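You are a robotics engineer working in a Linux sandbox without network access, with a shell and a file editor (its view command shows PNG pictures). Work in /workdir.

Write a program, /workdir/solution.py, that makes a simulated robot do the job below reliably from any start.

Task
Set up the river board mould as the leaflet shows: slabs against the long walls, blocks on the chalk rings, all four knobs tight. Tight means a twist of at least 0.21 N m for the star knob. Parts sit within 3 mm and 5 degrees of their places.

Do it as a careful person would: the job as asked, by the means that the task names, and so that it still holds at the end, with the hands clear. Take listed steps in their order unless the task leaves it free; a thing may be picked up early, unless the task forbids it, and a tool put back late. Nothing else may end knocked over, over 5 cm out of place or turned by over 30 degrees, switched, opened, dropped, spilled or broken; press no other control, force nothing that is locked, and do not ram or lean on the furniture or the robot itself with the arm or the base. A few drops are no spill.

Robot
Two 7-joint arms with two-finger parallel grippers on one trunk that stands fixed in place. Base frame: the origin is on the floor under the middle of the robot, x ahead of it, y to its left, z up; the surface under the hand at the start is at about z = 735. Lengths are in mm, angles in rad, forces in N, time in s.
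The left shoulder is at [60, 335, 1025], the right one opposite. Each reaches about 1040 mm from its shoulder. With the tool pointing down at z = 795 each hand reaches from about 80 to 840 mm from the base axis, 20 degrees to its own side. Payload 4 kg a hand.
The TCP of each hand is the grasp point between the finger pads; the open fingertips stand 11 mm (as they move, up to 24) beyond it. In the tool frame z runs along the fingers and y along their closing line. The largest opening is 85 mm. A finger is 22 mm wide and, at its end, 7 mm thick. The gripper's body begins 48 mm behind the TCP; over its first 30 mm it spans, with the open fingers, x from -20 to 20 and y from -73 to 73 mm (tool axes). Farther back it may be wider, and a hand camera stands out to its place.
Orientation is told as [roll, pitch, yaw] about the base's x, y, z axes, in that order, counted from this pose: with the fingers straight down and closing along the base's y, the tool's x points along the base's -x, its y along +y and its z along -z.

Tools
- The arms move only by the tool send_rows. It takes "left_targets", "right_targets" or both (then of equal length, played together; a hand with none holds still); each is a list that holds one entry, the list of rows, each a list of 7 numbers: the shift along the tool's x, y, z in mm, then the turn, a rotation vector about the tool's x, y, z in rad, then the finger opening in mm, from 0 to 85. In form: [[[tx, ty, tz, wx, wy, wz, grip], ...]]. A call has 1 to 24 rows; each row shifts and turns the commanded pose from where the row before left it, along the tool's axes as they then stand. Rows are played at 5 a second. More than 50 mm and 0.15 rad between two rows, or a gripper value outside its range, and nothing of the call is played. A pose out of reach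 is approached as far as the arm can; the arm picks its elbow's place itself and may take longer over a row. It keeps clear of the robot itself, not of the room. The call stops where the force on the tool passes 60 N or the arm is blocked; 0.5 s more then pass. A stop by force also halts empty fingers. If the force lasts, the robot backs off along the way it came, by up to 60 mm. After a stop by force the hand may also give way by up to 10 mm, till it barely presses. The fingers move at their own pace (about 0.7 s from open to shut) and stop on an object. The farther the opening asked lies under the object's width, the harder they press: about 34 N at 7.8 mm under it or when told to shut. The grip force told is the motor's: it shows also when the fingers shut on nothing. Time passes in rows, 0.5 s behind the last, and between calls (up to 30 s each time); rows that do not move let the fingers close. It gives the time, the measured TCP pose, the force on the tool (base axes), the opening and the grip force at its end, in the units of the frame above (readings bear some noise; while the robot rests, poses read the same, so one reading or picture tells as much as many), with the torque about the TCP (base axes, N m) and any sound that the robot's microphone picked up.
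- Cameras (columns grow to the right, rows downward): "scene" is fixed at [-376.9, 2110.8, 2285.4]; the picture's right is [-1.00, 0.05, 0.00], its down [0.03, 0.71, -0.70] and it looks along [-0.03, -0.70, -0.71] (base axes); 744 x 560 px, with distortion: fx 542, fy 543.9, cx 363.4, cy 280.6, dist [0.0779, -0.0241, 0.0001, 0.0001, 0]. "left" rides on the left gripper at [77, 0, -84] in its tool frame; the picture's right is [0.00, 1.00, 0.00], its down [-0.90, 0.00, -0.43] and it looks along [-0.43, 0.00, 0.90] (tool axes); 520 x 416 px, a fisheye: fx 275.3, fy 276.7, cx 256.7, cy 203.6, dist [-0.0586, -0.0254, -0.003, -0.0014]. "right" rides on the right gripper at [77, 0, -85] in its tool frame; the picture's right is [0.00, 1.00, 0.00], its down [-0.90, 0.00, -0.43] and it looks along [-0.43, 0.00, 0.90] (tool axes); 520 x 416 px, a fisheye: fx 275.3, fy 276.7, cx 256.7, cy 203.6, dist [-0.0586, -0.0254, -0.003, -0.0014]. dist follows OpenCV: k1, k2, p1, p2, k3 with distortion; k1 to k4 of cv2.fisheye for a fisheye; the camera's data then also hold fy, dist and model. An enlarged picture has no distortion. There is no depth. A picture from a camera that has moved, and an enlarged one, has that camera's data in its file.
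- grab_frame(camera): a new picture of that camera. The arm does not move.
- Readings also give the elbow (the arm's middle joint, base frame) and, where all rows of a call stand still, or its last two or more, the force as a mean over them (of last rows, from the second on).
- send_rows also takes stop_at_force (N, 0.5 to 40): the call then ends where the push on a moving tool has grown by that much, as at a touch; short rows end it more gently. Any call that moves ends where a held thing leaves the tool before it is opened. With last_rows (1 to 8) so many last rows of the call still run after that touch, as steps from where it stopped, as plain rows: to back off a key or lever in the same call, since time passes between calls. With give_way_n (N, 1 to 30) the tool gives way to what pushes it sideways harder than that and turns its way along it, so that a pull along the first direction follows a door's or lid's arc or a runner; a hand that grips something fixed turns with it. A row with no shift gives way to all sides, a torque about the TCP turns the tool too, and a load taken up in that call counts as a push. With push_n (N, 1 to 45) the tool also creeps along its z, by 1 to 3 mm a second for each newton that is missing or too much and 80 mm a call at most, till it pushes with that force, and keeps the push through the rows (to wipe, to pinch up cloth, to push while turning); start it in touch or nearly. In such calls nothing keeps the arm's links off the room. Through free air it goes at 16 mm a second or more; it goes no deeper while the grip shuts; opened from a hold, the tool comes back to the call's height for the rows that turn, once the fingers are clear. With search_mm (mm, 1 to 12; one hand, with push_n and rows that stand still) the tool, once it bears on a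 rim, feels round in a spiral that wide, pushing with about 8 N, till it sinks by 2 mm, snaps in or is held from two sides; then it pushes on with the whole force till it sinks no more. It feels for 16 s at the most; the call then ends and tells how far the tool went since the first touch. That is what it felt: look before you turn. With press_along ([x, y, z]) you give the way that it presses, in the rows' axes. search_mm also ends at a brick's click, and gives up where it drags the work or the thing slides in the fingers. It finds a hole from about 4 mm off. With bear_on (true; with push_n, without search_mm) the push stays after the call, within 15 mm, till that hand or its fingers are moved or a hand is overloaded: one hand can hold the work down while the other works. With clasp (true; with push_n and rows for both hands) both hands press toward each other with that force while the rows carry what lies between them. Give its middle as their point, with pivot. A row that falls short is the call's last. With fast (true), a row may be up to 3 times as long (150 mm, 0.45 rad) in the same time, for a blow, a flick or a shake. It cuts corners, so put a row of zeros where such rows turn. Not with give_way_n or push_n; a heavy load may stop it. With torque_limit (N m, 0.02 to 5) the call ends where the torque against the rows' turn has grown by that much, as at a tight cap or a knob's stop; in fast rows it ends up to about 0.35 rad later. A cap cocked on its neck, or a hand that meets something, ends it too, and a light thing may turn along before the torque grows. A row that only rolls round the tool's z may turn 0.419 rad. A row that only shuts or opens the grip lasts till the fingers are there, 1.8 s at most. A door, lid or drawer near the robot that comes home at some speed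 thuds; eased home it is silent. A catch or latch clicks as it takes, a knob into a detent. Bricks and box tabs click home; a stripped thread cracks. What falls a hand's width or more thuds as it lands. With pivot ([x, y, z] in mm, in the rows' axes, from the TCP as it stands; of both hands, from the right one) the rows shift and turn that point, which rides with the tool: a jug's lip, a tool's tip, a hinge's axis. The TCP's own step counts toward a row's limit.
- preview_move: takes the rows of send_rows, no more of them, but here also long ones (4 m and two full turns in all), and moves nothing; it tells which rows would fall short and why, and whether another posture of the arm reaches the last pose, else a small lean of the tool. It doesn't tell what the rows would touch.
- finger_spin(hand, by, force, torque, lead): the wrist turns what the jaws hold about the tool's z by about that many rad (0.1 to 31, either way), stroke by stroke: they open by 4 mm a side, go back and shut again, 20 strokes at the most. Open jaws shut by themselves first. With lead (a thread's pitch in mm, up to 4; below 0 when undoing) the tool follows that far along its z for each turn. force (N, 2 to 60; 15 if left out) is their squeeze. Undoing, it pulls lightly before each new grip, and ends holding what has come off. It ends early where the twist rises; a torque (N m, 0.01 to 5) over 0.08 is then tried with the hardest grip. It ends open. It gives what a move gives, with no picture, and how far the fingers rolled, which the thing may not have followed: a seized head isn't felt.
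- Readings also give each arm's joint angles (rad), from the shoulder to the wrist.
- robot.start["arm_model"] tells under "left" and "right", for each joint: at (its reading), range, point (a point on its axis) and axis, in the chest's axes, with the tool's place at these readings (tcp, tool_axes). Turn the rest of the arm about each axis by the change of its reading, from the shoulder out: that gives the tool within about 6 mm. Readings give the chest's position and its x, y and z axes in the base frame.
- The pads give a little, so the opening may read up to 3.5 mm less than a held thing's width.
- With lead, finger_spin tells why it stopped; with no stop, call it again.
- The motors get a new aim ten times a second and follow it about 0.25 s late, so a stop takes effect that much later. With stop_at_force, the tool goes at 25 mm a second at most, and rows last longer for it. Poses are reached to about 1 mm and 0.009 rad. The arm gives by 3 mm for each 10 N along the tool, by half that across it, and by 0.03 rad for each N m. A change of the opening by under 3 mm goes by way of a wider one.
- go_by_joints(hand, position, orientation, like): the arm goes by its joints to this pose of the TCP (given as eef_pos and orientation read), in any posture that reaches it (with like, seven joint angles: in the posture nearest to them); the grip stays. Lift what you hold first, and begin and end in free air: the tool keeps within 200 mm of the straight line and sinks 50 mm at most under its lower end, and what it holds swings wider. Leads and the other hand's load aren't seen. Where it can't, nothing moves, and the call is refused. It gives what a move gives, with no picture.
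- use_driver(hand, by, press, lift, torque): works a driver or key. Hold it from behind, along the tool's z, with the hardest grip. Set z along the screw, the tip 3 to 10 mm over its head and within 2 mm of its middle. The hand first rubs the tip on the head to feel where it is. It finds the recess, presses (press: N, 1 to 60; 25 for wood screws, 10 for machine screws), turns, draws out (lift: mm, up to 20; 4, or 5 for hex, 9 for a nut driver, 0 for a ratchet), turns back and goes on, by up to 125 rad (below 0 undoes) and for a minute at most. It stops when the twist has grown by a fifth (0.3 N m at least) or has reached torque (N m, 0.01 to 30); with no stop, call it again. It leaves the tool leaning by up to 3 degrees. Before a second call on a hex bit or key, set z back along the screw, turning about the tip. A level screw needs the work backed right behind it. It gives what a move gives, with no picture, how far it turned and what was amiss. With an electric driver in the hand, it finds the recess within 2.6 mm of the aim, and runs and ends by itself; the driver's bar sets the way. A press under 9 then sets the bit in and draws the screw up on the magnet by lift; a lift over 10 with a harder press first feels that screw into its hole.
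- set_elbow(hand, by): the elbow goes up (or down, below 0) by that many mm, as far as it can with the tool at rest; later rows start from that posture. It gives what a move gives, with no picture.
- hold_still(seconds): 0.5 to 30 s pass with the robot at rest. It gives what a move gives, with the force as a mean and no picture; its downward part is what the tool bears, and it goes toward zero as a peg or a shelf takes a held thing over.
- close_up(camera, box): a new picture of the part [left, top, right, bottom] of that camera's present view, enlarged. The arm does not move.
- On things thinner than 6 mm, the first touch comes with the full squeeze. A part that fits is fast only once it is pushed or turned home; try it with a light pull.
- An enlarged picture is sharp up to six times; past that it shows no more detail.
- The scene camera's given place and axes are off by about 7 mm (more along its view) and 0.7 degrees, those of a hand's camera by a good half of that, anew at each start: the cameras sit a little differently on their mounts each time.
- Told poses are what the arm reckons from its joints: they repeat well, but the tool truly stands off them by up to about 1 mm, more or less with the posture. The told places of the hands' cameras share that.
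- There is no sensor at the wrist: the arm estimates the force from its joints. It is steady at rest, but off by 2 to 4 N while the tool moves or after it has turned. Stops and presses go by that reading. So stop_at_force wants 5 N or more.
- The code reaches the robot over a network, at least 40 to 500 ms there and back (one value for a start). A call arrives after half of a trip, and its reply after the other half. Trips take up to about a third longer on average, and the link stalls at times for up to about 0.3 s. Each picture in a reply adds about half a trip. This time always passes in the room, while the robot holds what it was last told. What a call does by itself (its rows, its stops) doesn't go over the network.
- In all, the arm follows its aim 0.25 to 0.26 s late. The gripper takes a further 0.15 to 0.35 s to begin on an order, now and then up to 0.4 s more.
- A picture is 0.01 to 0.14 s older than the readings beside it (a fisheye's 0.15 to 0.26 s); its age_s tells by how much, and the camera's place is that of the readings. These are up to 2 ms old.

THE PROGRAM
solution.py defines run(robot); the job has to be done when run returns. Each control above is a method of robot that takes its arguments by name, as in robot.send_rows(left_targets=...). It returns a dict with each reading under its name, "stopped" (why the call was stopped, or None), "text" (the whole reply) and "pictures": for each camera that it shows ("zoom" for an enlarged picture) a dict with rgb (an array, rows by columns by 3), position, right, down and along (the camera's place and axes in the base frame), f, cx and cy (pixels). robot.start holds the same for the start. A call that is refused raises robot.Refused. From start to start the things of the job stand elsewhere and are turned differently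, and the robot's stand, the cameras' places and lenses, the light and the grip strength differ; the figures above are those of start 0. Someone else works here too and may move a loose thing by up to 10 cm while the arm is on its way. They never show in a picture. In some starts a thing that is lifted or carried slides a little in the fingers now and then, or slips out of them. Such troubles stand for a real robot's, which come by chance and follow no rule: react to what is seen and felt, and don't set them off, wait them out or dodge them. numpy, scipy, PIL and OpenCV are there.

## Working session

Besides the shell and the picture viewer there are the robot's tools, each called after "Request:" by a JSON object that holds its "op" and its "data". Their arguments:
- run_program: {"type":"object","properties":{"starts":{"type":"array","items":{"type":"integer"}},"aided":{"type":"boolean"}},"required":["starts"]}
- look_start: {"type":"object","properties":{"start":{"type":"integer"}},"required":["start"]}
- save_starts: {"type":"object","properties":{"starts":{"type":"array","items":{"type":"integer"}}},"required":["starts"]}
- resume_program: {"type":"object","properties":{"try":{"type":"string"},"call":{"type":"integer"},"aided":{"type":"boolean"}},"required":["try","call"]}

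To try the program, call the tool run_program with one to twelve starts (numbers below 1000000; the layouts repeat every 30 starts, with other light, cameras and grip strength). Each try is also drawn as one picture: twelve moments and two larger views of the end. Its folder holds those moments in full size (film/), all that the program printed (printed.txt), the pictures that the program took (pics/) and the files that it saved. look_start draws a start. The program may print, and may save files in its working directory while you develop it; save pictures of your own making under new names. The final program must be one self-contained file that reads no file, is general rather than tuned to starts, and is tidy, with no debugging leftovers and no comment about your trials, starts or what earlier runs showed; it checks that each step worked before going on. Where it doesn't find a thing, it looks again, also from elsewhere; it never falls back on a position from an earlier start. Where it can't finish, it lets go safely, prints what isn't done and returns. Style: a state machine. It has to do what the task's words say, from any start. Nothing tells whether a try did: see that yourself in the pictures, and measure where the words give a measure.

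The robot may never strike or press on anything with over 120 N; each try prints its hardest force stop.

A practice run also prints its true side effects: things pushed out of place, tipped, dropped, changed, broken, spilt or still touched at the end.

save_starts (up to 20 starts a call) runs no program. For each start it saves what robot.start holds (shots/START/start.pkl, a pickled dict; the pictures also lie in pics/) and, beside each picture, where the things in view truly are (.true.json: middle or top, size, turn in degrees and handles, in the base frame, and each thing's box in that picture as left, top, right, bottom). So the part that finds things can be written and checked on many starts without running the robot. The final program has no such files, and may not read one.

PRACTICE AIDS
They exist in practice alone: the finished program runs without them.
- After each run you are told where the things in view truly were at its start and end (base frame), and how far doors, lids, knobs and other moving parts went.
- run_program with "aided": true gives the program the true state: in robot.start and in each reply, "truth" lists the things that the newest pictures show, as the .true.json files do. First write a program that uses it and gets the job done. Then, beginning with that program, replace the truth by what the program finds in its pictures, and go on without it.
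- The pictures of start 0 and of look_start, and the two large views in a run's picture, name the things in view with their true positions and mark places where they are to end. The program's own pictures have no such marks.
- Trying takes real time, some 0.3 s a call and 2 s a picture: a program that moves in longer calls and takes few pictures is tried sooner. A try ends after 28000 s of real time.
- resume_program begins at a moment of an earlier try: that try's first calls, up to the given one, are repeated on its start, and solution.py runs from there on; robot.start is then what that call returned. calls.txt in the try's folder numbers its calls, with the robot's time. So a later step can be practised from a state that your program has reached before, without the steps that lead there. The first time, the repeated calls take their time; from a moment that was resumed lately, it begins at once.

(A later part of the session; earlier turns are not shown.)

```bash
cd /workdir; ls; wc -l src/*; cat build.py; cat src/_head.py src/a_geom.py src/b_view.py
```

```text
a.txt
b.txt
ba0.py
ba1.py
build.py
common.py
d5r.npy
dev.py
geo.py
geo2.py
geo3.py
geo4.py
geo5.py
lay.py
lay.txt
m2.pkl
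pics
runs
sh.py
sheet.py
shots
solution.py
src
start0
t1.py
t10.py
t11.py
t12.py
t13.py
t2.py
t3.py
t4.py
t5.py
t6.py
t7.py
t8.py
t9.py
trace.py
x2.py
x3.py
x4.py
x5.py
x6.py
x7.py
x8.py
xb2.py
xbase.py
xr.py
   12 src/_head.py
  102 src/a_geom.py
   73 src/b_view.py
  177 src/c_edges.py
  177 src/d_parts.py
  191 src/e_find.py
  166 src/f_arm.py
  202 src/g_bench.py
  194 src/h_plan.py
 1294 total
import glob,sys
s=''.join(open(f).read() for f in ['/workdir/src/_head.py']+sorted(glob.glob('/workdir/src/[a-z]*.py')))
for a in sys.argv[1:]: s+=open(a).read()
open('/workdir/solution.py','w').write(s.rstrip()+'\n');compile(s,'s','exec');print(len(s.split('\n')),'lines')
import collections
import enum
import functools
import itertools
import math

import cv2
import numpy as np
from scipy.linalg import block_diag
from scipy.spatial.transform import Rotation


# ---------------------------------------------------------------- rigid frames

EX, EY, EZ = np.eye(3)
TOOL_DOWN = np.diag([-1.0, 1.0, -1.0])
LATTICE = np.array(list(itertools.product(np.linspace(-1, 1, 5), repeat=3)))


def turn(vector):
    """Rotation matrix of a rotation vector."""
    return Rotation.from_rotvec(np.array(vector, float)).as_matrix()


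def turn_of(rot):
    return Rotation.from_matrix(rot).as_rotvec()


def about(axis, degrees):
    return turn(np.asarray(axis) * math.radians(degrees))


def frame(place=(0, 0, 0), rot=None):
    pose = np.eye(4)
    pose[:3, 3] = place
    if rot is not None:
        pose[:3, :3] = rot
    return pose


def inverse(pose):
    return frame(-pose[:3, :3].T @ pose[:3, 3], pose[:3, :3].T)


def carry(pose, points):
    return np.asarray(points, float) @ pose[:3, :3].T + pose[:3, 3]


def shifted(pose, by):
    return frame(pose[:3, 3] + by, pose[:3, :3])


def unit(vectors):
    vectors = np.asarray(vectors, float)
    return vectors / (np.linalg.norm(vectors, axis=-1, keepdims=True) + 1e-12)


def size(vector):
    return float(np.linalg.norm(vector))


def angle_between(a, b):
    return math.degrees(math.acos(np.clip(unit(a) @ unit(b), -1, 1)))


def apart(a, b):
    """The distance and the angle in degrees between two poses."""
    return size(a[:3, 3] - b[:3, 3]), math.degrees(size(turn_of(a[:3, :3].T @ b[:3, :3])))


def heading(vector):
    return math.degrees(math.atan2(vector[1], vector[0]))


def wrapped(degrees, period=360.0):
    return (degrees + period / 2) % period - period / 2


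def swing(a, b):
    """The least rotation that takes direction a to direction b."""
    return turn(unit(np.cross(a, b)) * math.radians(angle_between(a, b)))


def pointing_down(place, yaw):
    return frame(place, about(EZ, yaw) @ TOOL_DOWN)


def box_between(low, high, pose=None):
    """An oriented box: its pose and its half sizes."""
    low, high = np.minimum(low, high).astype(float), np.maximum(low, high).astype(float)
    middle = frame((low + high) / 2)
    return (middle if pose is None else pose @ middle), (high - low) / 2


def placed(boxes, pose):
    return [(pose @ middle, half) for middle, half in boxes]


def hidden_by(boxes, eye, points, margin=0.0):
    """Which of the points lie behind one of the boxes, seen from the eye."""
    hidden = np.zeros(len(points), bool)
    for middle, half in boxes:
        start = (eye - middle[:3, 3]) @ middle[:3, :3]
        way = (points - eye) @ middle[:3, :3] + 1e-9
        a, b = (-half - margin - start) / way, (half + margin - start) / way
        enter, leave = np.minimum(a, b).max(1), np.maximum(a, b).min(1)
        hidden |= (enter < leave) & (leave > 0) & (enter < 1 - 3.0 / np.linalg.norm(way, axis=1))
    return hidden


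def ramp(values, low, high):
    return np.clip((values - low) / (high - low), 0, 1)


# ---------------------------------------------------------------- pictures

class View:
    """One picture of a hand camera, with the state of that hand when it was taken."""

    def __init__(self, picture, arm):
        self.arm, self.lens = arm, {k: v for k, v in picture.items() if k != "rgb"}
        self.rgb = cv2.GaussianBlur(np.asarray(picture["rgb"], np.float32), (0, 0), 0.6)
        self.tool = told_camera(picture) @ inverse(arm.told_mount)
        self.gap = arm.gap
        self.clear = self.clear_pixels()

    @property
    def camera(self):
        return self.tool @ self.arm.mount

    @property
    def eye(self):
        return self.camera[:3, 3]

    def tint(self):
        """Red over green and blue over green as logarithms, and the brightness, all free of the camera's cast."""
        rgb = self.rgb / self.arm.white / np.percentile(self.rgb.mean(2)[self.clear > 0], 75) + 0.04
        return np.float32([np.log(rgb[..., 0] / rgb[..., 1]), np.log(rgb[..., 2] / rgb[..., 1]), rgb.mean(2)])

    def clear_pixels(self):
        """1 where the picture shows the room, 0 on its border and on the gripper."""
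        v, u = np.indices(self.rgb.shape[:2])
        clear = np.zeros(u.shape, np.uint8)
        clear[4:-4, 4:-4] = 1
        if self.lens.get("model") == "fisheye":
            clear[np.hypot(u - self.lens["cx"], v - self.lens["cy"]) > 0.92 * self.lens["f"]] = 0
        for middle, half in gripper_boxes(self.gap)[:-2]:
            points = carry(inverse(self.arm.mount) @ middle, LATTICE * (half + 1.5))
            pixels = project(self.lens, points[points[:, 2] > 5])
            cv2.fillConvexPoly(clear, cv2.convexHull(np.round(pixels).astype(np.int32)), 0)
        return clear.astype(np.float32)

    def pixels(self, points):
        return project(self.lens, carry(inverse(self.camera), points))

    def shows(self, pixels):
        return self.sample(pixels, self.clear) > 0.99

    def sample(self, pixels, image=None):
        flat = np.asarray(pixels, np.float32).reshape(-1, 2)
        count = len(flat)
        flat = np.resize(flat, (count // 1024 + 1, 1024, 2))
        image = self.rgb if image is None else image
        values = cv2.remap(image, flat, None, cv2.INTER_LINEAR, borderMode=cv2.BORDER_REPLICATE)
        return values.reshape(-1, *image.shape[2:])[:count].reshape(*pixels.shape[:-1], *image.shape[2:])


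def told_camera(picture):
    u, _, v = np.linalg.svd(np.array([picture["right"], picture["down"], picture["along"]]).T)
    return frame(picture["position"], u @ v)


def project(lens, points):
    """Pixel indices of points given in the camera's own frame."""
    x, y, z = points[..., 0], points[..., 1], points[..., 2]
    if lens.get("model") == "fisheye":
        radius = np.hypot(x, y) + 1e-9
        angle = np.minimum(np.arctan2(radius, z), 1.3)
        k, square = lens["dist"], angle * angle
        scale = angle * (1 + square * (k[0] + square * (k[1] + square * (k[2] + square * k[3])))) / radius
    else:
        scale = 1 / np.maximum(z, 1e-3)
    return np.stack([lens["cx"] - 0.5 + lens["f"] * x * scale,
                     lens["cy"] - 0.5 + lens.get("fy", lens["f"]) * y * scale], -1)
```

```bash
cd /workdir; cat src/c_edges.py src/d_parts.py
```

```text
# ---------------------------------------------------------------- edge models and their fit

SHARP, ROUND = 0, 1


def edge_rows(points, tangents, face_a, face_b, outward, kind=SHARP, sign=0, weight=1.0):
    """Edge samples as rows. Sign is +1 where the picture is brighter outside the edge."""
    columns = [np.broadcast_to(c, points.shape) for c in (points, tangents, face_a, face_b, outward)]
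    return np.hstack(columns + [np.broadcast_to([kind, sign, weight], points.shape)])


def along_outline(outline, step):
    """Points, tangents and outward normals along an anticlockwise polygon."""
    corners = np.c_[outline, np.zeros(len(outline))]
    sides = np.roll(corners, -1, 0) - corners
    lengths = np.linalg.norm(sides, axis=1)
    counts = np.ceil(lengths / step).astype(int)
    which = np.repeat(np.arange(len(sides)), counts)
    share = np.concatenate([(np.arange(n) + 0.5) / n for n in counts])
    tangents = unit(sides[which])
    return corners[which] + sides[which] * share[:, None], tangents, np.cross(tangents, EZ)


def rim(outline, z, up, step=5.0, sign=0, weight=1.0):
    """The edge between a level face, looking up or down, and the sides under its outline."""
    points, tangents, normals = along_outline(outline, step)
    return edge_rows(points + z * EZ, tangents, up * EZ, normals, normals + up * EZ, SHARP, sign, weight)


def mark(outline, z, up, sign=0, step=5.0, weight=1.0):
    """The outline of a hole or of a printed patch in a level face."""
    points, tangents, normals = along_outline(outline, step)
    return edge_rows(points + z * EZ, tangents, up * EZ, up * EZ, normals, SHARP, sign, weight)


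def uprights(outline, low, high, step=5.0, sign=0, weight=1.0):
    """The upright edges of a prism; those of a rounded side only show as its contour."""
    corners = np.c_[outline, np.zeros(len(outline))]
    after = np.cross(unit(np.roll(corners, -1, 0) - corners), EZ)
    count = max(2, round((high - low) / step))
    heights = (low + (high - low) * (np.arange(count) + 0.5) / count)[:, None] * EZ
    return np.vstack([edge_rows(corner + heights, EZ, a, b, a + b, SHARP if a @ b < 0.5 else ROUND, sign, weight)
                      for corner, a, b in zip(corners, np.roll(after, 1, 0), after) if np.cross(a, b)[2] > 0])


def prism(outline, low, high, step=5.0):
    return np.vstack([rim(outline, high, 1, step), rim(outline, low, -1, step), uprights(outline, low, high, step)])


def surface_points(outline, low, high, step=1.2):
    """Points that cover a prism."""
    border = along_outline(outline, step)[0]
    grid = np.mgrid[border[:, 0].min():border[:, 0].max():step, border[:, 1].min():border[:, 1].max():step]
    face = [[*p, 0] for p in grid.reshape(2, -1).T if cv2.pointPolygonTest(np.float32(outline), tuple(p), False) > 0]
    heights = np.linspace(low, high, math.ceil((high - low) / step) + 1)
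    return np.vstack([border + z * EZ for z in heights] + [face + z * EZ for z in (low, high)])


def circle(radius, x=0.0, y=0.0, count=36):
    angles = np.arange(count) * 2 * np.pi / count
    return np.c_[x + radius * np.cos(angles), y + radius * np.sin(angles)]


def rectangle(x0, x1, y0, y1):
    return np.array([[x0, y0], [x1, y0], [x1, y1], [x0, y1]], float)


def visible_edges(view, edges, pose, blockers=()):
    """The edge samples that a view shows: their rows, places, tangents and search directions."""
    eye = (view.eye - pose[:3, 3]) @ pose[:3, :3]
    rays = unit(eye - edges[:, :3])
    a, b = (rays * edges[:, 6:9]).sum(1), (rays * edges[:, 9:12]).sum(1)
    edges = edges[np.where(edges[:, 15] == ROUND, a * b <= 0, np.maximum(a, b) > 0.12)]
    points = carry(pose, edges[:, :3])
    keep = view.shows(view.pixels(points))
    keep[keep] = ~hidden_by(blockers, view.eye, points[keep])
    edges, points = edges[keep], points[keep]
    tangents = edges[:, 3:6] @ pose[:3, :3].T
    across = unit(np.cross(tangents, points - view.eye))
    across *= np.where((across * (edges[:, 12:15] @ pose[:3, :3].T)).sum(1) < 0, -1, 1)[:, None]
    return edges, points, tangents, across


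def find_edges(view, edges, pose, reach, blockers=()):
    """Search across each visible edge sample. Gives places, directions, offsets, strengths and noise in mm."""
    edges, points, tangents, across = visible_edges(view, edges, pose, blockers)
    if not len(points):
        return points, across, np.zeros(0), np.zeros(0), np.zeros(0), edges
    pixels = view.pixels(points)
    per_mm = view.pixels(points + across) - pixels
    scale = np.linalg.norm(per_mm, axis=1)
    lengthwise = unit(view.pixels(points + tangents) - pixels)
    reach = np.maximum(reach * scale, 1.6)
    half = min(60, math.ceil(reach.max() / 0.6))
    step = reach / half
    offsets = step[:, None] * np.arange(-half - 1, half + 2)
    line = pixels[:, None] + offsets[..., None] * unit(per_mm)[:, None]
    colours = sum(view.sample(line + side * lengthwise[:, None]) for side in (-1.2, 0, 1.2)) / 3
    slope = np.gradient(np.log(colours + 25), axis=1) / step[:, None, None]
    sign = edges[:, 16:17]
    response = np.linalg.norm(slope, axis=2) * ((sign == 0) | (sign * slope.sum(2) > 0))
    inner = response[:, 1:-1]
    peaks = (inner >= response[:, :-2]) & (inner > response[:, 2:])
    merit = peaks * np.sqrt(inner) * np.exp(-0.7 * (offsets[:, 1:-1] / reach[:, None]) ** 2)
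    rows, best = np.arange(len(points)), merit.argmax(1) + 1
    before, peak, after = (response[rows, best + k] for k in (-1, 0, 1))
    fraction = np.clip(0.5 * (before - after) / np.minimum(before - 2 * peak + after, -1e-9), -0.5, 0.5)
    strength = np.clip((peak - 0.012) / 0.04, 0, 1) * (merit.max(1) > 0)
    return points, across, (offsets[rows, best] + fraction * step) / scale, strength, np.hypot(0.45 / scale, 0.12), edges


def twist_rows(points, directions, centre):
    """How far each point moves along its direction for a small shift and turn about the centre."""
    return np.hstack([directions, np.cross(points - centre, directions)])


def robust_step(rows, offsets, weights, noise, spread, prior, pull):
    """Least squares with outliers weighted down, against a prior (information matrix, wanted step)."""
    step = np.zeros(rows.shape[1])
    for tolerance in (spread, spread / 2, spread / 3, spread / 4):
        misfit = (offsets - rows @ step) / np.maximum(noise, tolerance)
        weighted = rows.T * (weights / noise ** 2 / (1 + misfit ** 2) ** 2)
        step = np.linalg.solve(weighted @ rows + prior, weighted @ offsets + prior @ pull)
    return step


def stiffness(shift, tilt, axes=np.eye(3)):
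    """A prior from the play in mm and degrees along and about the given axes."""
    play = np.r_[np.broadcast_to(shift, 3), np.radians(np.broadcast_to(tilt, 3))]
    both = np.kron(np.eye(2), axes)
    return both @ np.diag(EDGE_REDUNDANCY / play ** 2) @ both.T


EDGE_REDUNDANCY = 8.0


def fit_pose(edges, pose, views, reaches, prior, blockers=()):
    """Move a model onto its edges in the views. Gives the pose and the share of its edges that were found."""
    anchor = pose
    if not views:
        return pose, 0.0
    for reach in reaches:
        found = [find_edges(view, edges, pose, reach, blockers) for view in views]
        points, across, offsets, strength, noise, rows = (np.concatenate(part) for part in zip(*found))
        if len(points) < 8:
            return pose, 0.0
        pull = np.r_[anchor[:3, 3] - pose[:3, 3], turn_of(anchor[:3, :3] @ pose[:3, :3].T)]
        terms = twist_rows(points, across, pose[:3, 3])
        step = robust_step(terms, offsets, strength * rows[:, 17], noise, reach, prior, pull)
        pose = frame(pose[:3, 3] + step[:3], turn(step[3:]) @ pose[:3, :3])
    return pose, share_found(offsets - terms @ step, strength, noise, rows)


def fit_mount(arm, edges, pose, views, reaches):
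    """Fit the camera's place on the hand together with the pose of a level model that all the views show."""
    prior = block_diag(stiffness(5.0, 0.5), stiffness([20, 20, 0.05], [0.02, 0.02, 5]))
    for reach in reaches:
        terms, found = [], []
        for view in views:
            points, across, *rest = find_edges(view, edges, pose, reach)
            on_hand = -twist_rows(points, across, view.eye) @ np.kron(np.eye(2), view.camera[:3, :3])
            terms.append(np.hstack([on_hand, twist_rows(points, across, pose[:3, 3])]))
            found.append(rest)
        offsets, strength, noise, rows = (np.concatenate(part) for part in zip(*found))
        back = inverse(arm.mount) @ arm.told_mount
        pull = np.r_[back[:3, 3], turn_of(back[:3, :3]), 0, 0, PLATE_Z - pose[2, 3], turn_of(swing(pose[:3, 2], EZ))]
        step = robust_step(np.vstack(terms), offsets, strength * rows[:, 17], np.hypot(noise, 0.25), reach, prior, pull)
        arm.mount = arm.mount @ frame(step[:3], turn(step[3:6]))
        pose = frame(pose[:3, 3] + step[6:9], turn(step[9:]) @ pose[:3, :3])
    return pose, share_found(offsets - np.vstack(terms) @ step, strength, noise, rows)


def share_found(misfit, strength, noise, rows):
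    close = np.exp(-0.5 * (misfit / (0.25 + 1.3 * noise)) ** 2)
    return float((close * strength) @ rows[:, 17] / rows[:, 17].sum())


# ---------------------------------------------------------------- the kit and the gripper, in mm

TABLE_Z, BOARD_Z, PLATE_Z = 735.0, 753.0, 769.0
STUD_X, STUD_Y, STUD_HEIGHT = 68.0, 55.0, 61.0
STUDS = [(sx * STUD_X, sy * STUD_Y) for sy in (-1, 1) for sx in (-1, 1)]
GROOVE_Y, RECESS_Y, RECESS_DEPTH = 108.0, -152.0, 3.0
PLATE_OUTLINE, PLATE_MIDDLE = rectangle(-85, 85, -175, 135), np.array([0.0, -20.0, 0.0])
BOARD_OUTLINE = rectangle(-165, 165, -375, 375)
TUB_LENGTH, TUB_WIDTH, TUB_Z, CLOTH_Z = 310.0, 240.0, 820.0, 765.0
SLAB_BACK, RING_Y = -23.0, -5.0
LIVE_EDGE = [(100, 15.3), (90, 17.5), (80, 19.3), (70, 20.7), (60, 21.3), (50, 21.5), (40, 22.3), (30, 24.0),
             (20, 25.3), (10, 25.3), (0, 24.0), (-10, 21.0), (-20, 17.0), (-30, 14.3), (-40, 14.0), (-50, 14.7),
             (-60, 15.3), (-80, 15.5), (-100, 15.3)]
FINGER_THICKNESS = 14.0


def tip_reach(gap):
    """How far the fingertips stand beyond the TCP at an opening."""
    return min(24.3, math.sqrt(56.9 ** 2 - (gap / 2 - 5.4) ** 2) - 32.1)


def gripper_boxes(gap):
    """The gripper, the wrist and the camera as boxes in the tool frame; the first four are the fingers."""
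    tip, half = tip_reach(gap), gap / 2
    sided = [([-11, half, tip - 38], [11, half + 7.5, tip]),
             ([-9, half + 7, tip - 38], [9, half + FINGER_THICKNESS, tip - 5]),
             ([-19.5, half, tip - 56], [19.5, half + 16, tip - 38]),
             ([-14, half + 10, tip - 56], [14, half + 28, tip - 38]),
             ([-19.5, min(half, 8), -90], [19.5, 61 + 0.15 * gap, tip - 56])]
    boxes = [box_between(np.multiply(low, [1, s, 1]), np.multiply(high, [1, s, 1]))
             for low, high in sided for s in (-1, 1)]
    return boxes + [box_between([-32, -42, -100], [32, 42, -64]), box_between([-46, -46, -300], [46, 46, -100])]


@functools.lru_cache(None)
def gripper_points(gap):
    """Points on the gripper, its wrist and its camera; all but the fingers are taken a little larger."""
    points = []
    for index, (middle, half) in enumerate(gripper_boxes(gap) + [box_between([40, -16, -118], [100, 16, -74])]):
        half = half + (0 if index < 4 else 2)
        step = 3 if index < 4 else 5 if index < 10 else 12
        grid = np.stack(np.meshgrid(*[np.linspace(-h, h, math.ceil(2 * h / step) + 1) for h in half]), -1).reshape(-1, 3)
        points.append(carry(middle, grid[np.isclose(np.abs(grid), half).any(1)]))
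    return np.vstack(points)


def plate_edges(studs_from=3.0):
    studs = [uprights(circle(2.8, x, y), studs_from, STUD_HEIGHT - 3, 2.5) for x, y in STUDS]
    return np.vstack([rim(PLATE_OUTLINE, 0, 1, 8, sign=-1), mark(circle(17, 0, RECESS_Y), 0, 1, sign=1)] + studs)


def long_wall_marks():
    return [mark(circle(4, x, 0, 16), 20 * up, up, weight=2) for x in (-STUD_Y, STUD_Y) for up in (-1, 1)]


def slab_marks():
    return [mark(circle(radius, x, RING_Y), 11, 1, sign)
            for x in (-STUD_Y, STUD_Y) for radius, sign in ((13.0, 1), (14.3, -1))]


def bar_marks():
    return [mark(circle(4.3, x, 0, 20), 5 * up, up, sign=1) for x in (-STUD_X, STUD_X) for up in (-1, 1)]


def knob_marks():
    return [mark(circle(6.8), 10, 1, sign=-1, weight=2), mark(circle(3.2, count=16), 10, 1, sign=1, weight=2),
            mark(circle(3.2, count=16), -10, -1, sign=1)]


def level_marks():
    return [mark(circle(3.7, count=16), 7.5, 1, sign=-1), mark(circle(7.2), 7.5, 1, sign=-1),
            mark(circle(7.7), 7.5, 1, sign=1)]


def grooved_outline():
    notches = [(sx * x, y) for sx in (1, -1) for x, y in [(115, 8), (115, 3), (101, 3), (101, 8)][::sx]]
    return np.array([(-125, -8), (125, -8), (125, 8)] + notches + [(-125, 8)], float)


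def star_outline():
    angles = np.arange(72) * np.pi / 36
    radii = 14.6 + 1.3 * np.cos(6 * angles)
    return np.c_[radii * np.cos(angles), radii * np.sin(angles)]


def tub_outline(length, width, corner=30.0):
    arc = circle(corner, count=24)
    return arc + np.sign(arc + 1e-3 * np.roll(arc, -1, 0)) * [length / 2 - corner, width / 2 - corner]


def tub_edges():
    return np.vstack([mark(tub_outline(TUB_LENGTH - 7, TUB_WIDTH - 7, 26), 0, 1, 1, 8),
                      mark(tub_outline(TUB_LENGTH, TUB_WIDTH), 0, 1, -1, 8)])


def is_red(red, blue, light):
    return ramp(red + blue / 2, 0.2, 0.38)


def is_walnut(red, blue, light):
    return ramp(red + blue / 2, 0.04, 0.1) * ramp(red + blue / 2, 0.42, 0.3)


def is_blue(red, blue, light):
    return ramp(blue - red, 0.3, 0.6)


def is_green(red, blue, light):
    return ramp(blue, -0.25, -0.5) * ramp(red, 0, -0.08)


def is_pine(red, blue, light):
    return ramp(red - blue, 0.14, 0.24) * ramp(np.abs(red + blue / 2), 0.12, 0.06)


def is_grey(red, blue, light):
    return ramp(np.abs(red) + np.abs(blue), 0.28, 0.14)


def is_black(red, blue, light):
    brass = ramp(blue, -0.3, -0.45) * ramp(red, -0.03, 0.05)
    dark = ramp(light - 0.8 * np.minimum(blue, 0), 0.8, 0.4)
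    return np.maximum(brass, dark * ramp(np.abs(red) + np.maximum(blue, 0), 0.26, 0.16))


class Kind:
    """A sort of part: prisms (outline, low, high) with marks on them, and a colour.

    It looks the same after a turn of `period` degrees, and the fingers reach down its sides by one of `depths`.
    """

    def __init__(self, name, prisms, colour, marks, period, depths):
        self.name, self.colour, self.depths = name, colour, depths
        self.spins = range(0, 360, period)
        self.cloud = np.vstack([surface_points(*layer) for layer in prisms])
        low, high = self.cloud.min(0), self.cloud.max(0)
        self.length, self.width, self.height = np.round(high - low, 1)
        self.hull = (low + high) / 2 + LATTICE * (high - low) / 2
        self.round = self.length < 40
        step = 1.5 if self.round else 4.0
        self.edges = np.vstack([prism(*layer, step) for layer in prisms] + list(marks))
        self.box = box_between(low * 0.8, high * 0.8) if self.round else box_between(low, high)

    def span(self, offset):
        """Where the two pads meet the part when they close across it this far from its middle."""
        across = self.cloud[np.abs(self.cloud[:, 0] - offset) < 11, 1]
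        return across.min(), across.max()


LONG_WALL = Kind("long wall", [(grooved_outline(), -20, 20)], is_red, long_wall_marks(), 360, (27,))
SHORT_WALL = Kind("short wall", [(rectangle(-64, 64, -6, 6), -20, 20)], is_red, (), 180, (27,))
SLAB = Kind("slab", [(np.array([(-100, SLAB_BACK), (100, SLAB_BACK)] + LIVE_EDGE), -11, 11)], is_walnut,
            slab_marks(), 360, (14, 8))
BLOCK = Kind("block", [(circle(12, count=48), -9, 9)], is_blue, (), 15, (13,))
BAR = Kind("clamp bar", [(rectangle(-86, 86, -12, 12), -5, 5)], is_grey, bar_marks(), 180, (8,))
KNOB = Kind("knob", [(star_outline(), -0.5, 9.5), (circle(9), -10, -1)], is_black, knob_marks(), 15, (13,))
LEVEL = Kind("spirit level", [(circle(16, count=48), -7.5, 7)], is_green, level_marks(), 15, (10,))
KIT = {LONG_WALL: 2, SHORT_WALL: 2, SLAB: 2, BLOCK: 4, BAR: 2, KNOB: 4, LEVEL: 1}


class Slot:
    """A place that the leaflet shows, in the plate's frame. What guides the part in rises `entry` above it."""

    def __init__(self, name, kind, place, yaw, entry):
        self.name, self.kind, self.entry = f"{name} {kind.name}".strip(), kind, entry
        self.pose = frame(place, about(EZ, yaw))


SIDES, ENDS = {"near": -1, "far": 1}, {"right": -1, "left": 1}
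CORNERS = {f"{side} {end}": (x, y) for side, x in SIDES.items() for end, y in ENDS.items()}
LEAFLET = ([Slot(name, LONG_WALL, (STUD_X * x, 0, 20), 90 * x, STUD_HEIGHT) for name, x in SIDES.items()]
           + [Slot(name, SHORT_WALL, (0, GROOVE_Y * y, 20), 0, 40) for name, y in ENDS.items()]
           + [Slot(name, SLAB, (37 * x, 0, 11), 90 * x, 40) for name, x in SIDES.items()]
           + [Slot(name, BLOCK, (42 * x, STUD_Y * y, 31), 0, 0) for name, (x, y) in CORNERS.items()]
           + [Slot(name, BAR, (0, STUD_Y * y, 45), 0, 21) for name, y in ENDS.items()]
           + [Slot(name, KNOB, (STUD_X * x, STUD_Y * y, 60), 0, 11) for name, (x, y) in CORNERS.items()]
           + [Slot("", LEVEL, (0, RECESS_Y, 7.5 - RECESS_DEPTH), 0, RECESS_DEPTH)])
```

```bash
cd /workdir; cat src/e_find.py src/f_arm.py
```

```text
# ---------------------------------------------------------------- finding things in pictures

class Chart:
    """A level grid over a part of the table, onto which pictures are laid."""

    def __init__(self, views, low, high, cell):
        self.views, self.cell = views, cell
        self.xy = np.stack(np.meshgrid(np.arange(low[0], high[0], cell), np.arange(low[1], high[1], cell),
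                                       indexing="ij"), -1)

    def layers(self, images, z, slant=1.35):
        """The images as they fall on the level z, and where each of them tells something."""
        points = np.dstack([self.xy, np.full(self.xy.shape[:2], z)])
        layers, seen = [], []
        for view, image in zip(self.views, images):
            pixels = view.pixels(points)
            layers.append(view.sample(pixels, image))
            seen.append(view.shows(pixels) & (np.linalg.norm(self.xy - view.eye[:2], axis=2) < slant * (view.eye[2] - z)))
        return np.array(layers), np.array(seen)

    def coloured(self, colour, z):
        """How well the pictures agree that something of this colour lies at the level z."""
        return agreed(*self.layers([colour(*view.tint) for view in self.views], z))

    def stencil(self, length, width, yaw, band):
        """A turned rectangle (with no width, a disc) and the band round it, each summing to one."""
        reach = math.ceil((math.hypot(length, width) / 2 + 1.5 * band) / self.cell)
        offsets = np.moveaxis(np.mgrid[-reach:reach + 1, -reach:reach + 1], 0, -1) * self.cell @ about(EZ, yaw)[:2, :2]
        out = (np.abs(offsets) - [length / 2, width / 2]).max(2) if width else np.linalg.norm(offsets, axis=2) - length / 2
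        inside = np.clip(0.5 - out / self.cell, 0, 1)
        around = np.clip(0.5 - (out - band) / self.cell, 0, 1) - inside
        return np.float32(inside / inside.sum()), np.float32(around / around.sum())

    def peaks(self, score, least, apart):
        """The cells where the score is highest within a distance, best first."""
        tops = (score > least) & (score >= cv2.dilate(score, np.ones([2 * round(apart / self.cell) + 1] * 2, np.uint8)))
        return sorted(map(tuple, np.argwhere(tops)), key=lambda cell: -score[cell])

    def patches(self, image, length, width, least, band=8.0):
        """Where a patch of this size stands out in the image: score, place and yaw, best first."""
        yaws = np.arange(0, 180, math.degrees(min(0.1, 12 / length))) if width else [0.0]
        scores = np.array([spread_over(image, np.subtract(*self.stencil(length, width, yaw, band))) for yaw in yaws])
        score, best = scores.max(0), scores.argmax(0)
        return [(score[cell], self.xy[cell], yaws[best[cell]]) for cell in self.peaks(score, least, 12)]


def agreed(layers, seen):
    count = seen.sum(0)
    mean = (layers * seen).sum(0) / np.maximum(count, 1)
    return np.float32((mean + np.where(seen, layers, 1).min(0) * (count > 0)) / 2)


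def spread_over(image, stencil):
    return cv2.filter2D(np.float32(image), -1, stencil, borderType=cv2.BORDER_CONSTANT)


def spot_plate(views):
    """The pose of the white plate on the wooden board, roughly, or None."""
    chart = Chart(views, (150, -550), (950, 550), 5.0)
    warmth = [np.log((view.rgb[..., 0] + 10) / (view.rgb[..., 2] + 10)) for view in views]
    layers, seen = chart.layers(warmth, PLATE_Z, 3.0)
    layers -= np.array([np.percentile(layer[where], 30) for layer, where in zip(layers, seen)])[:, None, None]
    share = seen / np.maximum(seen.sum(0), 1)
    white = (np.exp(-(layers / 0.17) ** 2) * share).sum(0) + 0.6 * ~seen.any(0)
    wood = (np.exp(-((layers - 0.42) / 0.2) ** 2) * share).sum(0)
    best, pose = 0.12, None
    for yaw in np.arange(-90, 90, 3.0):
        inside, around = chart.stencil(170, 310, yaw, 20)
        score = spread_over(white, inside) ** 3 * spread_over(wood, around)
        cell = np.unravel_index(score.argmax(), score.shape)
        if score[cell] > best:
            best, pose = score[cell], frame([*chart.xy[cell], PLATE_Z], about(EZ, yaw)) @ frame(-PLATE_MIDDLE)
    return pose


def calibrate(arm, plate, views):
    """Set the arm's camera mount and white balance from views of the plate. Gives the plate's pose and the fit."""
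    fits = []
    for shift in ((0, 0, 0), (0, 12, 0), (0, -12, 0), (10, 0, 0), (-10, 0, 0)):
        arm.mount = arm.told_mount
        pose, _ = fit_mount(arm, rim(PLATE_OUTLINE, 0, 1, 8, sign=-1), plate @ frame(shift), views, (12, 10, 8, 6, 4, 3, 2))
        fits.append((*fit_mount(arm, plate_edges(), pose, views, (2, 1.5, 1.5, 1, 1, 1)), arm.mount))
        if fits[-1][1] > 0.85:
            break
    pose, quality, arm.mount = max(fits, key=lambda fit: fit[1])
    arm.white = white_of(views, pose)
    return pose, quality


def white_of(views, plate):
    """The colour that the white plate has in these views."""
    points = carry(plate, [[x, y, 0] for x in range(-50, 51, 10) for y in range(-120, 121, 10)])
    colours = np.vstack([view.sample(view.pixels(points))[view.shows(view.pixels(points))] for view in views])
    colours = colours[colours.max(1) <= max(245, np.percentile(colours.max(1), 10))]
    return np.median(colours / colours.mean(1, keepdims=True), 0)


def best_views(views, place, count=5):
    """The views that show a place from nearest and most steeply."""
    showing = [view for view in views if view.shows(view.pixels(place[None]))[0]]
    return sorted(showing, key=lambda view: size(view.eye - place) ** 2 / (view.eye[2] - place[2]))[:count]


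def colour_match(kind, pose, views, blockers=()):
    """The share of a part's upper side that has its colour in the views."""
    points = carry(pose, kind.cloud[::len(kind.cloud) // 150] * 0.75)
    shares = []
    for view in views:
        pixels = view.pixels(points)
        clear = view.shows(pixels) & ~hidden_by(blockers, view.eye, points)
        shares.append(kind.colour(*view.sample(pixels[clear], np.dstack(view.tint)).T))
    shares = np.concatenate(shares + [[]])
    return float(shares.mean()) if len(shares) else 0.0


def bar_guesses(chart):
    """Poses of bars from pairs of dark holes in bright grey."""
    levels = np.arange(TABLE_Z + 10, PLATE_Z + 16, 6.0)
    around = chart.stencil(13, 0, 0, 3)[1]
    ring = np.uint8(around > around.max() / 2)
    scores = []
    for z in levels:
        light, seen = chart.layers([cv2.GaussianBlur(view.tint[2], (0, 0), 1) for view in chart.views], z, 1.0)
        contrast = np.array([np.clip(1 - (layer + 0.1) / (cv2.erode(layer, ring) + 0.1), 0, 1) for layer in light])
        scores.append(agreed(contrast, seen) * ramp(spread_over(chart.coloured(is_grey, z), around), 0.4, 0.8))
    score, best = np.max(scores, 0), np.argmax(scores, 0)
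    holes = [(score[cell], np.r_[chart.xy[cell], levels[best[cell]]]) for cell in chart.peaks(score, 0.1, 8)[:30]]
    pairs = [(min(s, t), a, b) for (s, a), (t, b) in itertools.combinations(holes, 2) if abs(size(a - b) - 2 * STUD_X) < 7]
    return [frame((a + b) / 2 - BAR.height / 2 * EZ, swing(unit((a - b) * [1, 1, 0]), a - b) @ about(EZ, heading(a - b)))
            for _, a, b in sorted(pairs, key=lambda pair: -pair[0])[:6]]


def guesses(kind, chart):
    """Rough poses at which an upright part of this kind may lie, best first."""
    if kind is BAR:
        return bar_guesses(chart)
    found = []
    length, width = (kind.length - 2, 0) if kind.round else (kind.length, min(kind.width, 42))
    for floor in (BOARD_Z, TABLE_Z + 3):
        image = chart.coloured(kind.colour, floor + kind.height - (4 if kind.round else 0))
        found += [(score, frame([*xy, floor + kind.height / 2], about(EZ, yaw)))
                  for score, xy, yaw in chart.patches(image, length, width, 0.15 if kind is KNOB else 0.3)[:KIT[kind] + 4]]
    return [pose for _, pose in sorted(found, key=lambda entry: -entry[0])]


def best_fit(kind, starts, views, blockers, prior, reach=6.0):
    """Fit a part from several first guesses. Gives the best pose and how well edges and colour agree with it."""
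    rough = [fit_pose(kind.edges, start, views, reach * np.array([1, 0.7, 0.45, 0.3]), prior, blockers) for start in starts]
    rough.sort(key=lambda fit: -fit[1] * (0.3 + colour_match(kind, fit[0], views, blockers)))
    fine = [fit_pose(kind.edges, pose, views, (1.5, 1.0, 1.0), prior, blockers) for pose, _ in rough[:3]]
    rated = [(pose, edges * ramp(colour_match(kind, pose, views, blockers), 0.2, 0.6)) for pose, edges in fine]
    pose, rating = max(rated, key=lambda fit: fit[1])
    if kind is LONG_WALL:
        grooves = kind.edges[(np.abs(np.abs(kind.edges[:, 0]) - GROOVE_Y) < 7.1) & (kind.edges[:, 1] > 2)]
        pose = max(spun(pose, 0, 180), key=lambda way: fit_pose(grooves, way, views, (1.0,), stiffness(0.1, 0.01))[1])
    return pose, rating


def spun(pose, *angles):
    return [pose @ frame(rot=about(EZ, angle)) for angle in angles]


def upright_starts(kind, guess):
    return spun(guess, *{SLAB: (0, 180), KNOB: (0, 20, 40)}.get(kind, (0,)))


def tipped_starts(kind, place):
    """Poses of a round part that lies on its rim."""
    return [frame(place + 15 * EZ, about(EZ, yaw) @ about(EY, tilt) @ about(EZ, spin))
            for yaw in range(0, 360, 30) for tilt in (90, 55) for spin in ((0, 30) if kind is KNOB else (0,))]


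def regions(chart, image, least_area):
    """The enclosing rectangles (pose, length, width) of the large connected regions of an image, largest first."""
    mask = cv2.morphologyEx(np.uint8(image > 0.4), cv2.MORPH_OPEN, np.ones((3, 3), np.uint8))
    outlines = cv2.findContours(mask, cv2.RETR_EXTERNAL, cv2.CHAIN_APPROX_NONE)[0]
    found = []
    for outline in sorted(outlines, key=cv2.contourArea, reverse=True):
        if cv2.contourArea(outline) * chart.cell ** 2 > least_area:
            middle, sides, yaw = cv2.minAreaRect(np.float32(chart.xy[outline[:, 0, 1], outline[:, 0, 0]]))
            found.append((frame([*middle, 0], about(EZ, yaw)), *sides))
    return found


def slide_onto(edges, starts, views, reach):
    """Fit a level outline from several first guesses. Gives the best pose and the share of edges found."""
    prior = stiffness([50, 50, 0.05], [0.01, 0.01, 20])
    return max((fit_pose(edges, start, views, reach * np.array([1, 0.7, 0.5, 0.3, 0.2, 0.12]), prior)
                for start in starts), key=lambda fit: fit[1])


# ---------------------------------------------------------------- the arms

UPPER_ARM, FOREARM, HAND_LENGTH = 421.0, 314.0, 309.5


class Setback(Exception):
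    """A step did not go as planned."""


class Arm:
    """One arm with its gripper and camera. It keeps both the measured pose (tool) and the commanded one (aim)."""

    def __init__(self, robot, side):
        self.robot, self.side, self.sign = robot, side, 1 if side == "left" else -1
        self.shoulder = np.array([60.0, 330.0 * self.sign, 1025.0])
        self.read(robot.start)
        self.aim, self.opening = self.tool, min(85.0, self.gap)
        picture = robot.start["pictures"][side]
        self.lens = {k: v for k, v in picture.items() if k != "rgb"}
        self.mount = self.told_mount = inverse(self.tool) @ told_camera(picture)
        self.white = np.ones(3)

    def read(self, reply):
        rot = Rotation.from_euler("xyz", reply[self.side + "_orientation"]).as_matrix()
        self.tool = frame(reply[self.side + "_eef_pos"], rot @ TOOL_DOWN)
        self.gap = reply[self.side + "_finger_gap"]
        self.squeeze = reply[self.side + "_grasp_force"]
        self.elbow = np.array(reply[self.side + "_elbow"])
        self.roll = reply[self.side + "_joint angles"][6]
        self.stopped, self.report = reply.get("stopped"), reply.get("text", "")

    def to_wrist(self, pose):
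        return pose[:3, 3] - HAND_LENGTH * pose[:3, 2] - self.shoulder

    def strain(self, pose):
        """How near the joints come to their ends at a pose, with the elbow up: 0 at ease, infinite out of reach."""
        x, y, z = self.to_wrist(pose)
        span = math.hypot(x, y, z)
        if not 255 < span < 731 or pose[1, 3] * self.sign < -240:
            return math.inf
        rise = math.asin(z / span)
        upper = rise + math.acos((span ** 2 + UPPER_ARM ** 2 - FOREARM ** 2) / (2 * span * UPPER_ARM))
        lower = rise - math.acos((span ** 2 + FOREARM ** 2 - UPPER_ARM ** 2) / (2 * span * FOREARM))
        ahead, left = np.array([[x, y, 0], [-y, x, 0]]) / math.hypot(x, y)
        forearm = math.cos(lower) * ahead + math.sin(lower) * EZ
        along = forearm @ pose[:3, :3]
        folded = (math.sin(lower) * ahead - math.cos(lower) * EZ) @ pose[:3, 2]
        roll = abs(math.atan2(along[1], along[0]))
        margins = ((731 - span) / 30, (span - 255) / 30, (1.53 - upper) / 0.2, (folded - 0.15) / 0.25,
                   (1.95 - math.acos(np.clip(along[2], -1, 1))) / 0.25, (2.88 - roll) / 0.7)
        return math.inf if min(margins) < 0 else sum(2 * max(0, 1 - margin) ** 2 for margin in margins)

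    def rows_along(self, poses, openings):
        steps = [inverse(a) @ b for a, b in zip([self.aim] + poses, poses)]
        return [[*np.round(step[:3, 3], 4).tolist(), *np.round(turn_of(step[:3, :3]), 6).tolist(), float(opening)]
                for step, opening in zip(steps, openings)]

    def play(self, poses, openings=None, **options):
        """Run through the poses, a row each. False if the arm was stopped on the way."""
        openings = openings or [self.opening] * len(poses)
        for first in range(0, len(poses), 24):
            batch, grips = poses[first:first + 24], openings[first:first + 24]
            self.read(self.robot.send_rows(**{self.side + "_targets": [self.rows_along(batch, grips)]}, **options))
            self.opening = grips[-1]
            if "out of reach" in self.report:
                self.aim = self.tool
                raise Setback("a pose was out of reach")
            if "push_n" in options or "now the measured one" in self.report:
                self.aim = self.tool
            else:
                self.aim = nearest_on([self.aim] + batch, self.tool) if self.stopped else batch[-1]
            if self.stopped:
                return False
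        return True

    def unwound(self, pose, near=None):
        """A pose as a yaw and a lean; the yaw is counted on the turn that the wrist allows, or near a given one."""
        yaw = heading(-swing(pose[:3, 2], -EZ) @ pose[:3, 0])
        near = self.middle_yaw(pose) if near is None else near
        return near + wrapped(yaw - near), turn_of((about(EZ, yaw) @ TOOL_DOWN).T @ pose[:3, :3])

    def middle_yaw(self, pose):
        return heading(self.to_wrist(pose)) + 180.0 * self.sign

    def path(self, goals, step):
        """Poses along straight lines through the goals, eased at each of them."""
        poses = [self.aim]
        yaw_a, lean_a = self.unwound(self.aim, self.middle_yaw(self.aim) - self.sign * math.degrees(self.roll))
        for goal in goals:
            start, (yaw_b, lean_b) = poses[-1][:3, 3], self.unwound(goal, yaw_a)
            if abs(yaw_b - yaw_a) > 10:
                yaw_b = self.unwound(goal)[0]
            swept = math.radians(abs(yaw_b - yaw_a)) + size(lean_b - lean_a)
            count = int(max(size(goal[:3, 3] - start) / step, swept / 0.146)) + 1
            speeds = np.r_[0.5, np.ones(count - 1), 0.5] if count > 1 or step > 20 else np.ones(1)
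            poses += [frame(start + u * (goal[:3, 3] - start),
                            about(EZ, yaw_a + u * (yaw_b - yaw_a)) @ TOOL_DOWN @ turn(lean_a + u * (lean_b - lean_a)))
                      for u in np.cumsum(np.r_[speeds, [0] * (goal is not goals[-1])]) / speeds.sum()]
            yaw_a, lean_a = yaw_b, lean_b
        return poses[1:]

    def move(self, *goals, step=46.0, rest=0, **options):
        poses = self.path(goals, step)
        return self.play(poses + poses[-1:] * rest, **options)

    def go(self, *goals, **options):
        """A move through free air, which nothing should stop."""
        if not self.move(*goals, **options):
            raise Setback("the arm was stopped on its way")
        if size(self.tool[:3, 3] - self.aim[:3, 3]) > 2:
            self.aim = self.tool

    def settle(self, goal, within=0.45):
        """Close in on a pose nearby until the readings show it."""
        for _ in range(3):
            distance, angle = apart(self.tool, goal)
            if distance < within and angle < 0.6 * within:
                break
            self.aim = self.tool
            self.go(goal, step=10, rest=1)

    def sink(self, *stages, force=10.0):
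        """Go straight down in stages of (distance, step) until a touch. True if nothing was touched."""
        steps = [distance / count for distance, step in stages if distance > 0
                 for count in [math.ceil(distance / step)] for _ in range(count)]
        return self.play([shifted(self.aim, -depth * EZ) for depth in np.cumsum(steps)], stop_at_force=force)

    def press(self, poses, force, **options):
        """Run through the poses while pressing straight down."""
        return self.play(poses, push_n=force, press_along=(-self.aim[2, :3]).round(4).tolist(), **options)

    def grip(self, opening, rest=0):
        self.opening = float(np.clip(opening, 0, 85))
        return self.play([self.aim] * (1 + rest))

    def raise_elbow(self):
        """Bring the elbow back on top if it has drifted to a side."""
        sideways = unit(np.cross(EZ, self.to_wrist(self.tool)))
        if abs((self.elbow - self.shoulder) @ sideways) > 140:
            self.read(self.robot.set_elbow(hand=self.side, by=200))
            self.aim = self.tool

    def look(self, at=None, radius=None):
        """A new picture, enlarged round a place where that shows it better."""
        if at is not None:
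            point = carry(inverse(self.tool @ self.mount), at)
            middle, half = project(self.lens, point), max(44.0, self.lens["f"] * math.atan2(radius, size(point)))
            low, high = np.maximum(middle - half, 0), np.minimum(middle + half, (520, 416))
            if half < 150 and (high - low).min() > half:
                reply = self.robot.close_up(camera=self.side, box=[int(v) for v in (*low, *high)])
                return View(reply["pictures"]["zoom"], self)
        return View(self.robot.grab_frame(camera=self.side)["pictures"][self.side], self)


def nearest_on(poses, tool):
    """The pose on a path that comes nearest to the tool's."""
    best = (math.inf, tool)
    for a, b in zip(poses, poses[1:]):
        way = np.r_[b[:3, 3] - a[:3, 3], 100 * turn_of(b[:3, :3] @ a[:3, :3].T)]
        gone = np.r_[tool[:3, 3] - a[:3, 3], 100 * turn_of(tool[:3, :3] @ a[:3, :3].T)]
        part = way * np.clip(gone @ way / (way @ way + 1e-9), 0, 1)
        if size(gone - part) < best[0]:
            best = (size(gone - part), frame(a[:3, 3] + part[:3], turn(part[3:] / 100) @ a[:3, :3]))
    return best[1]
```

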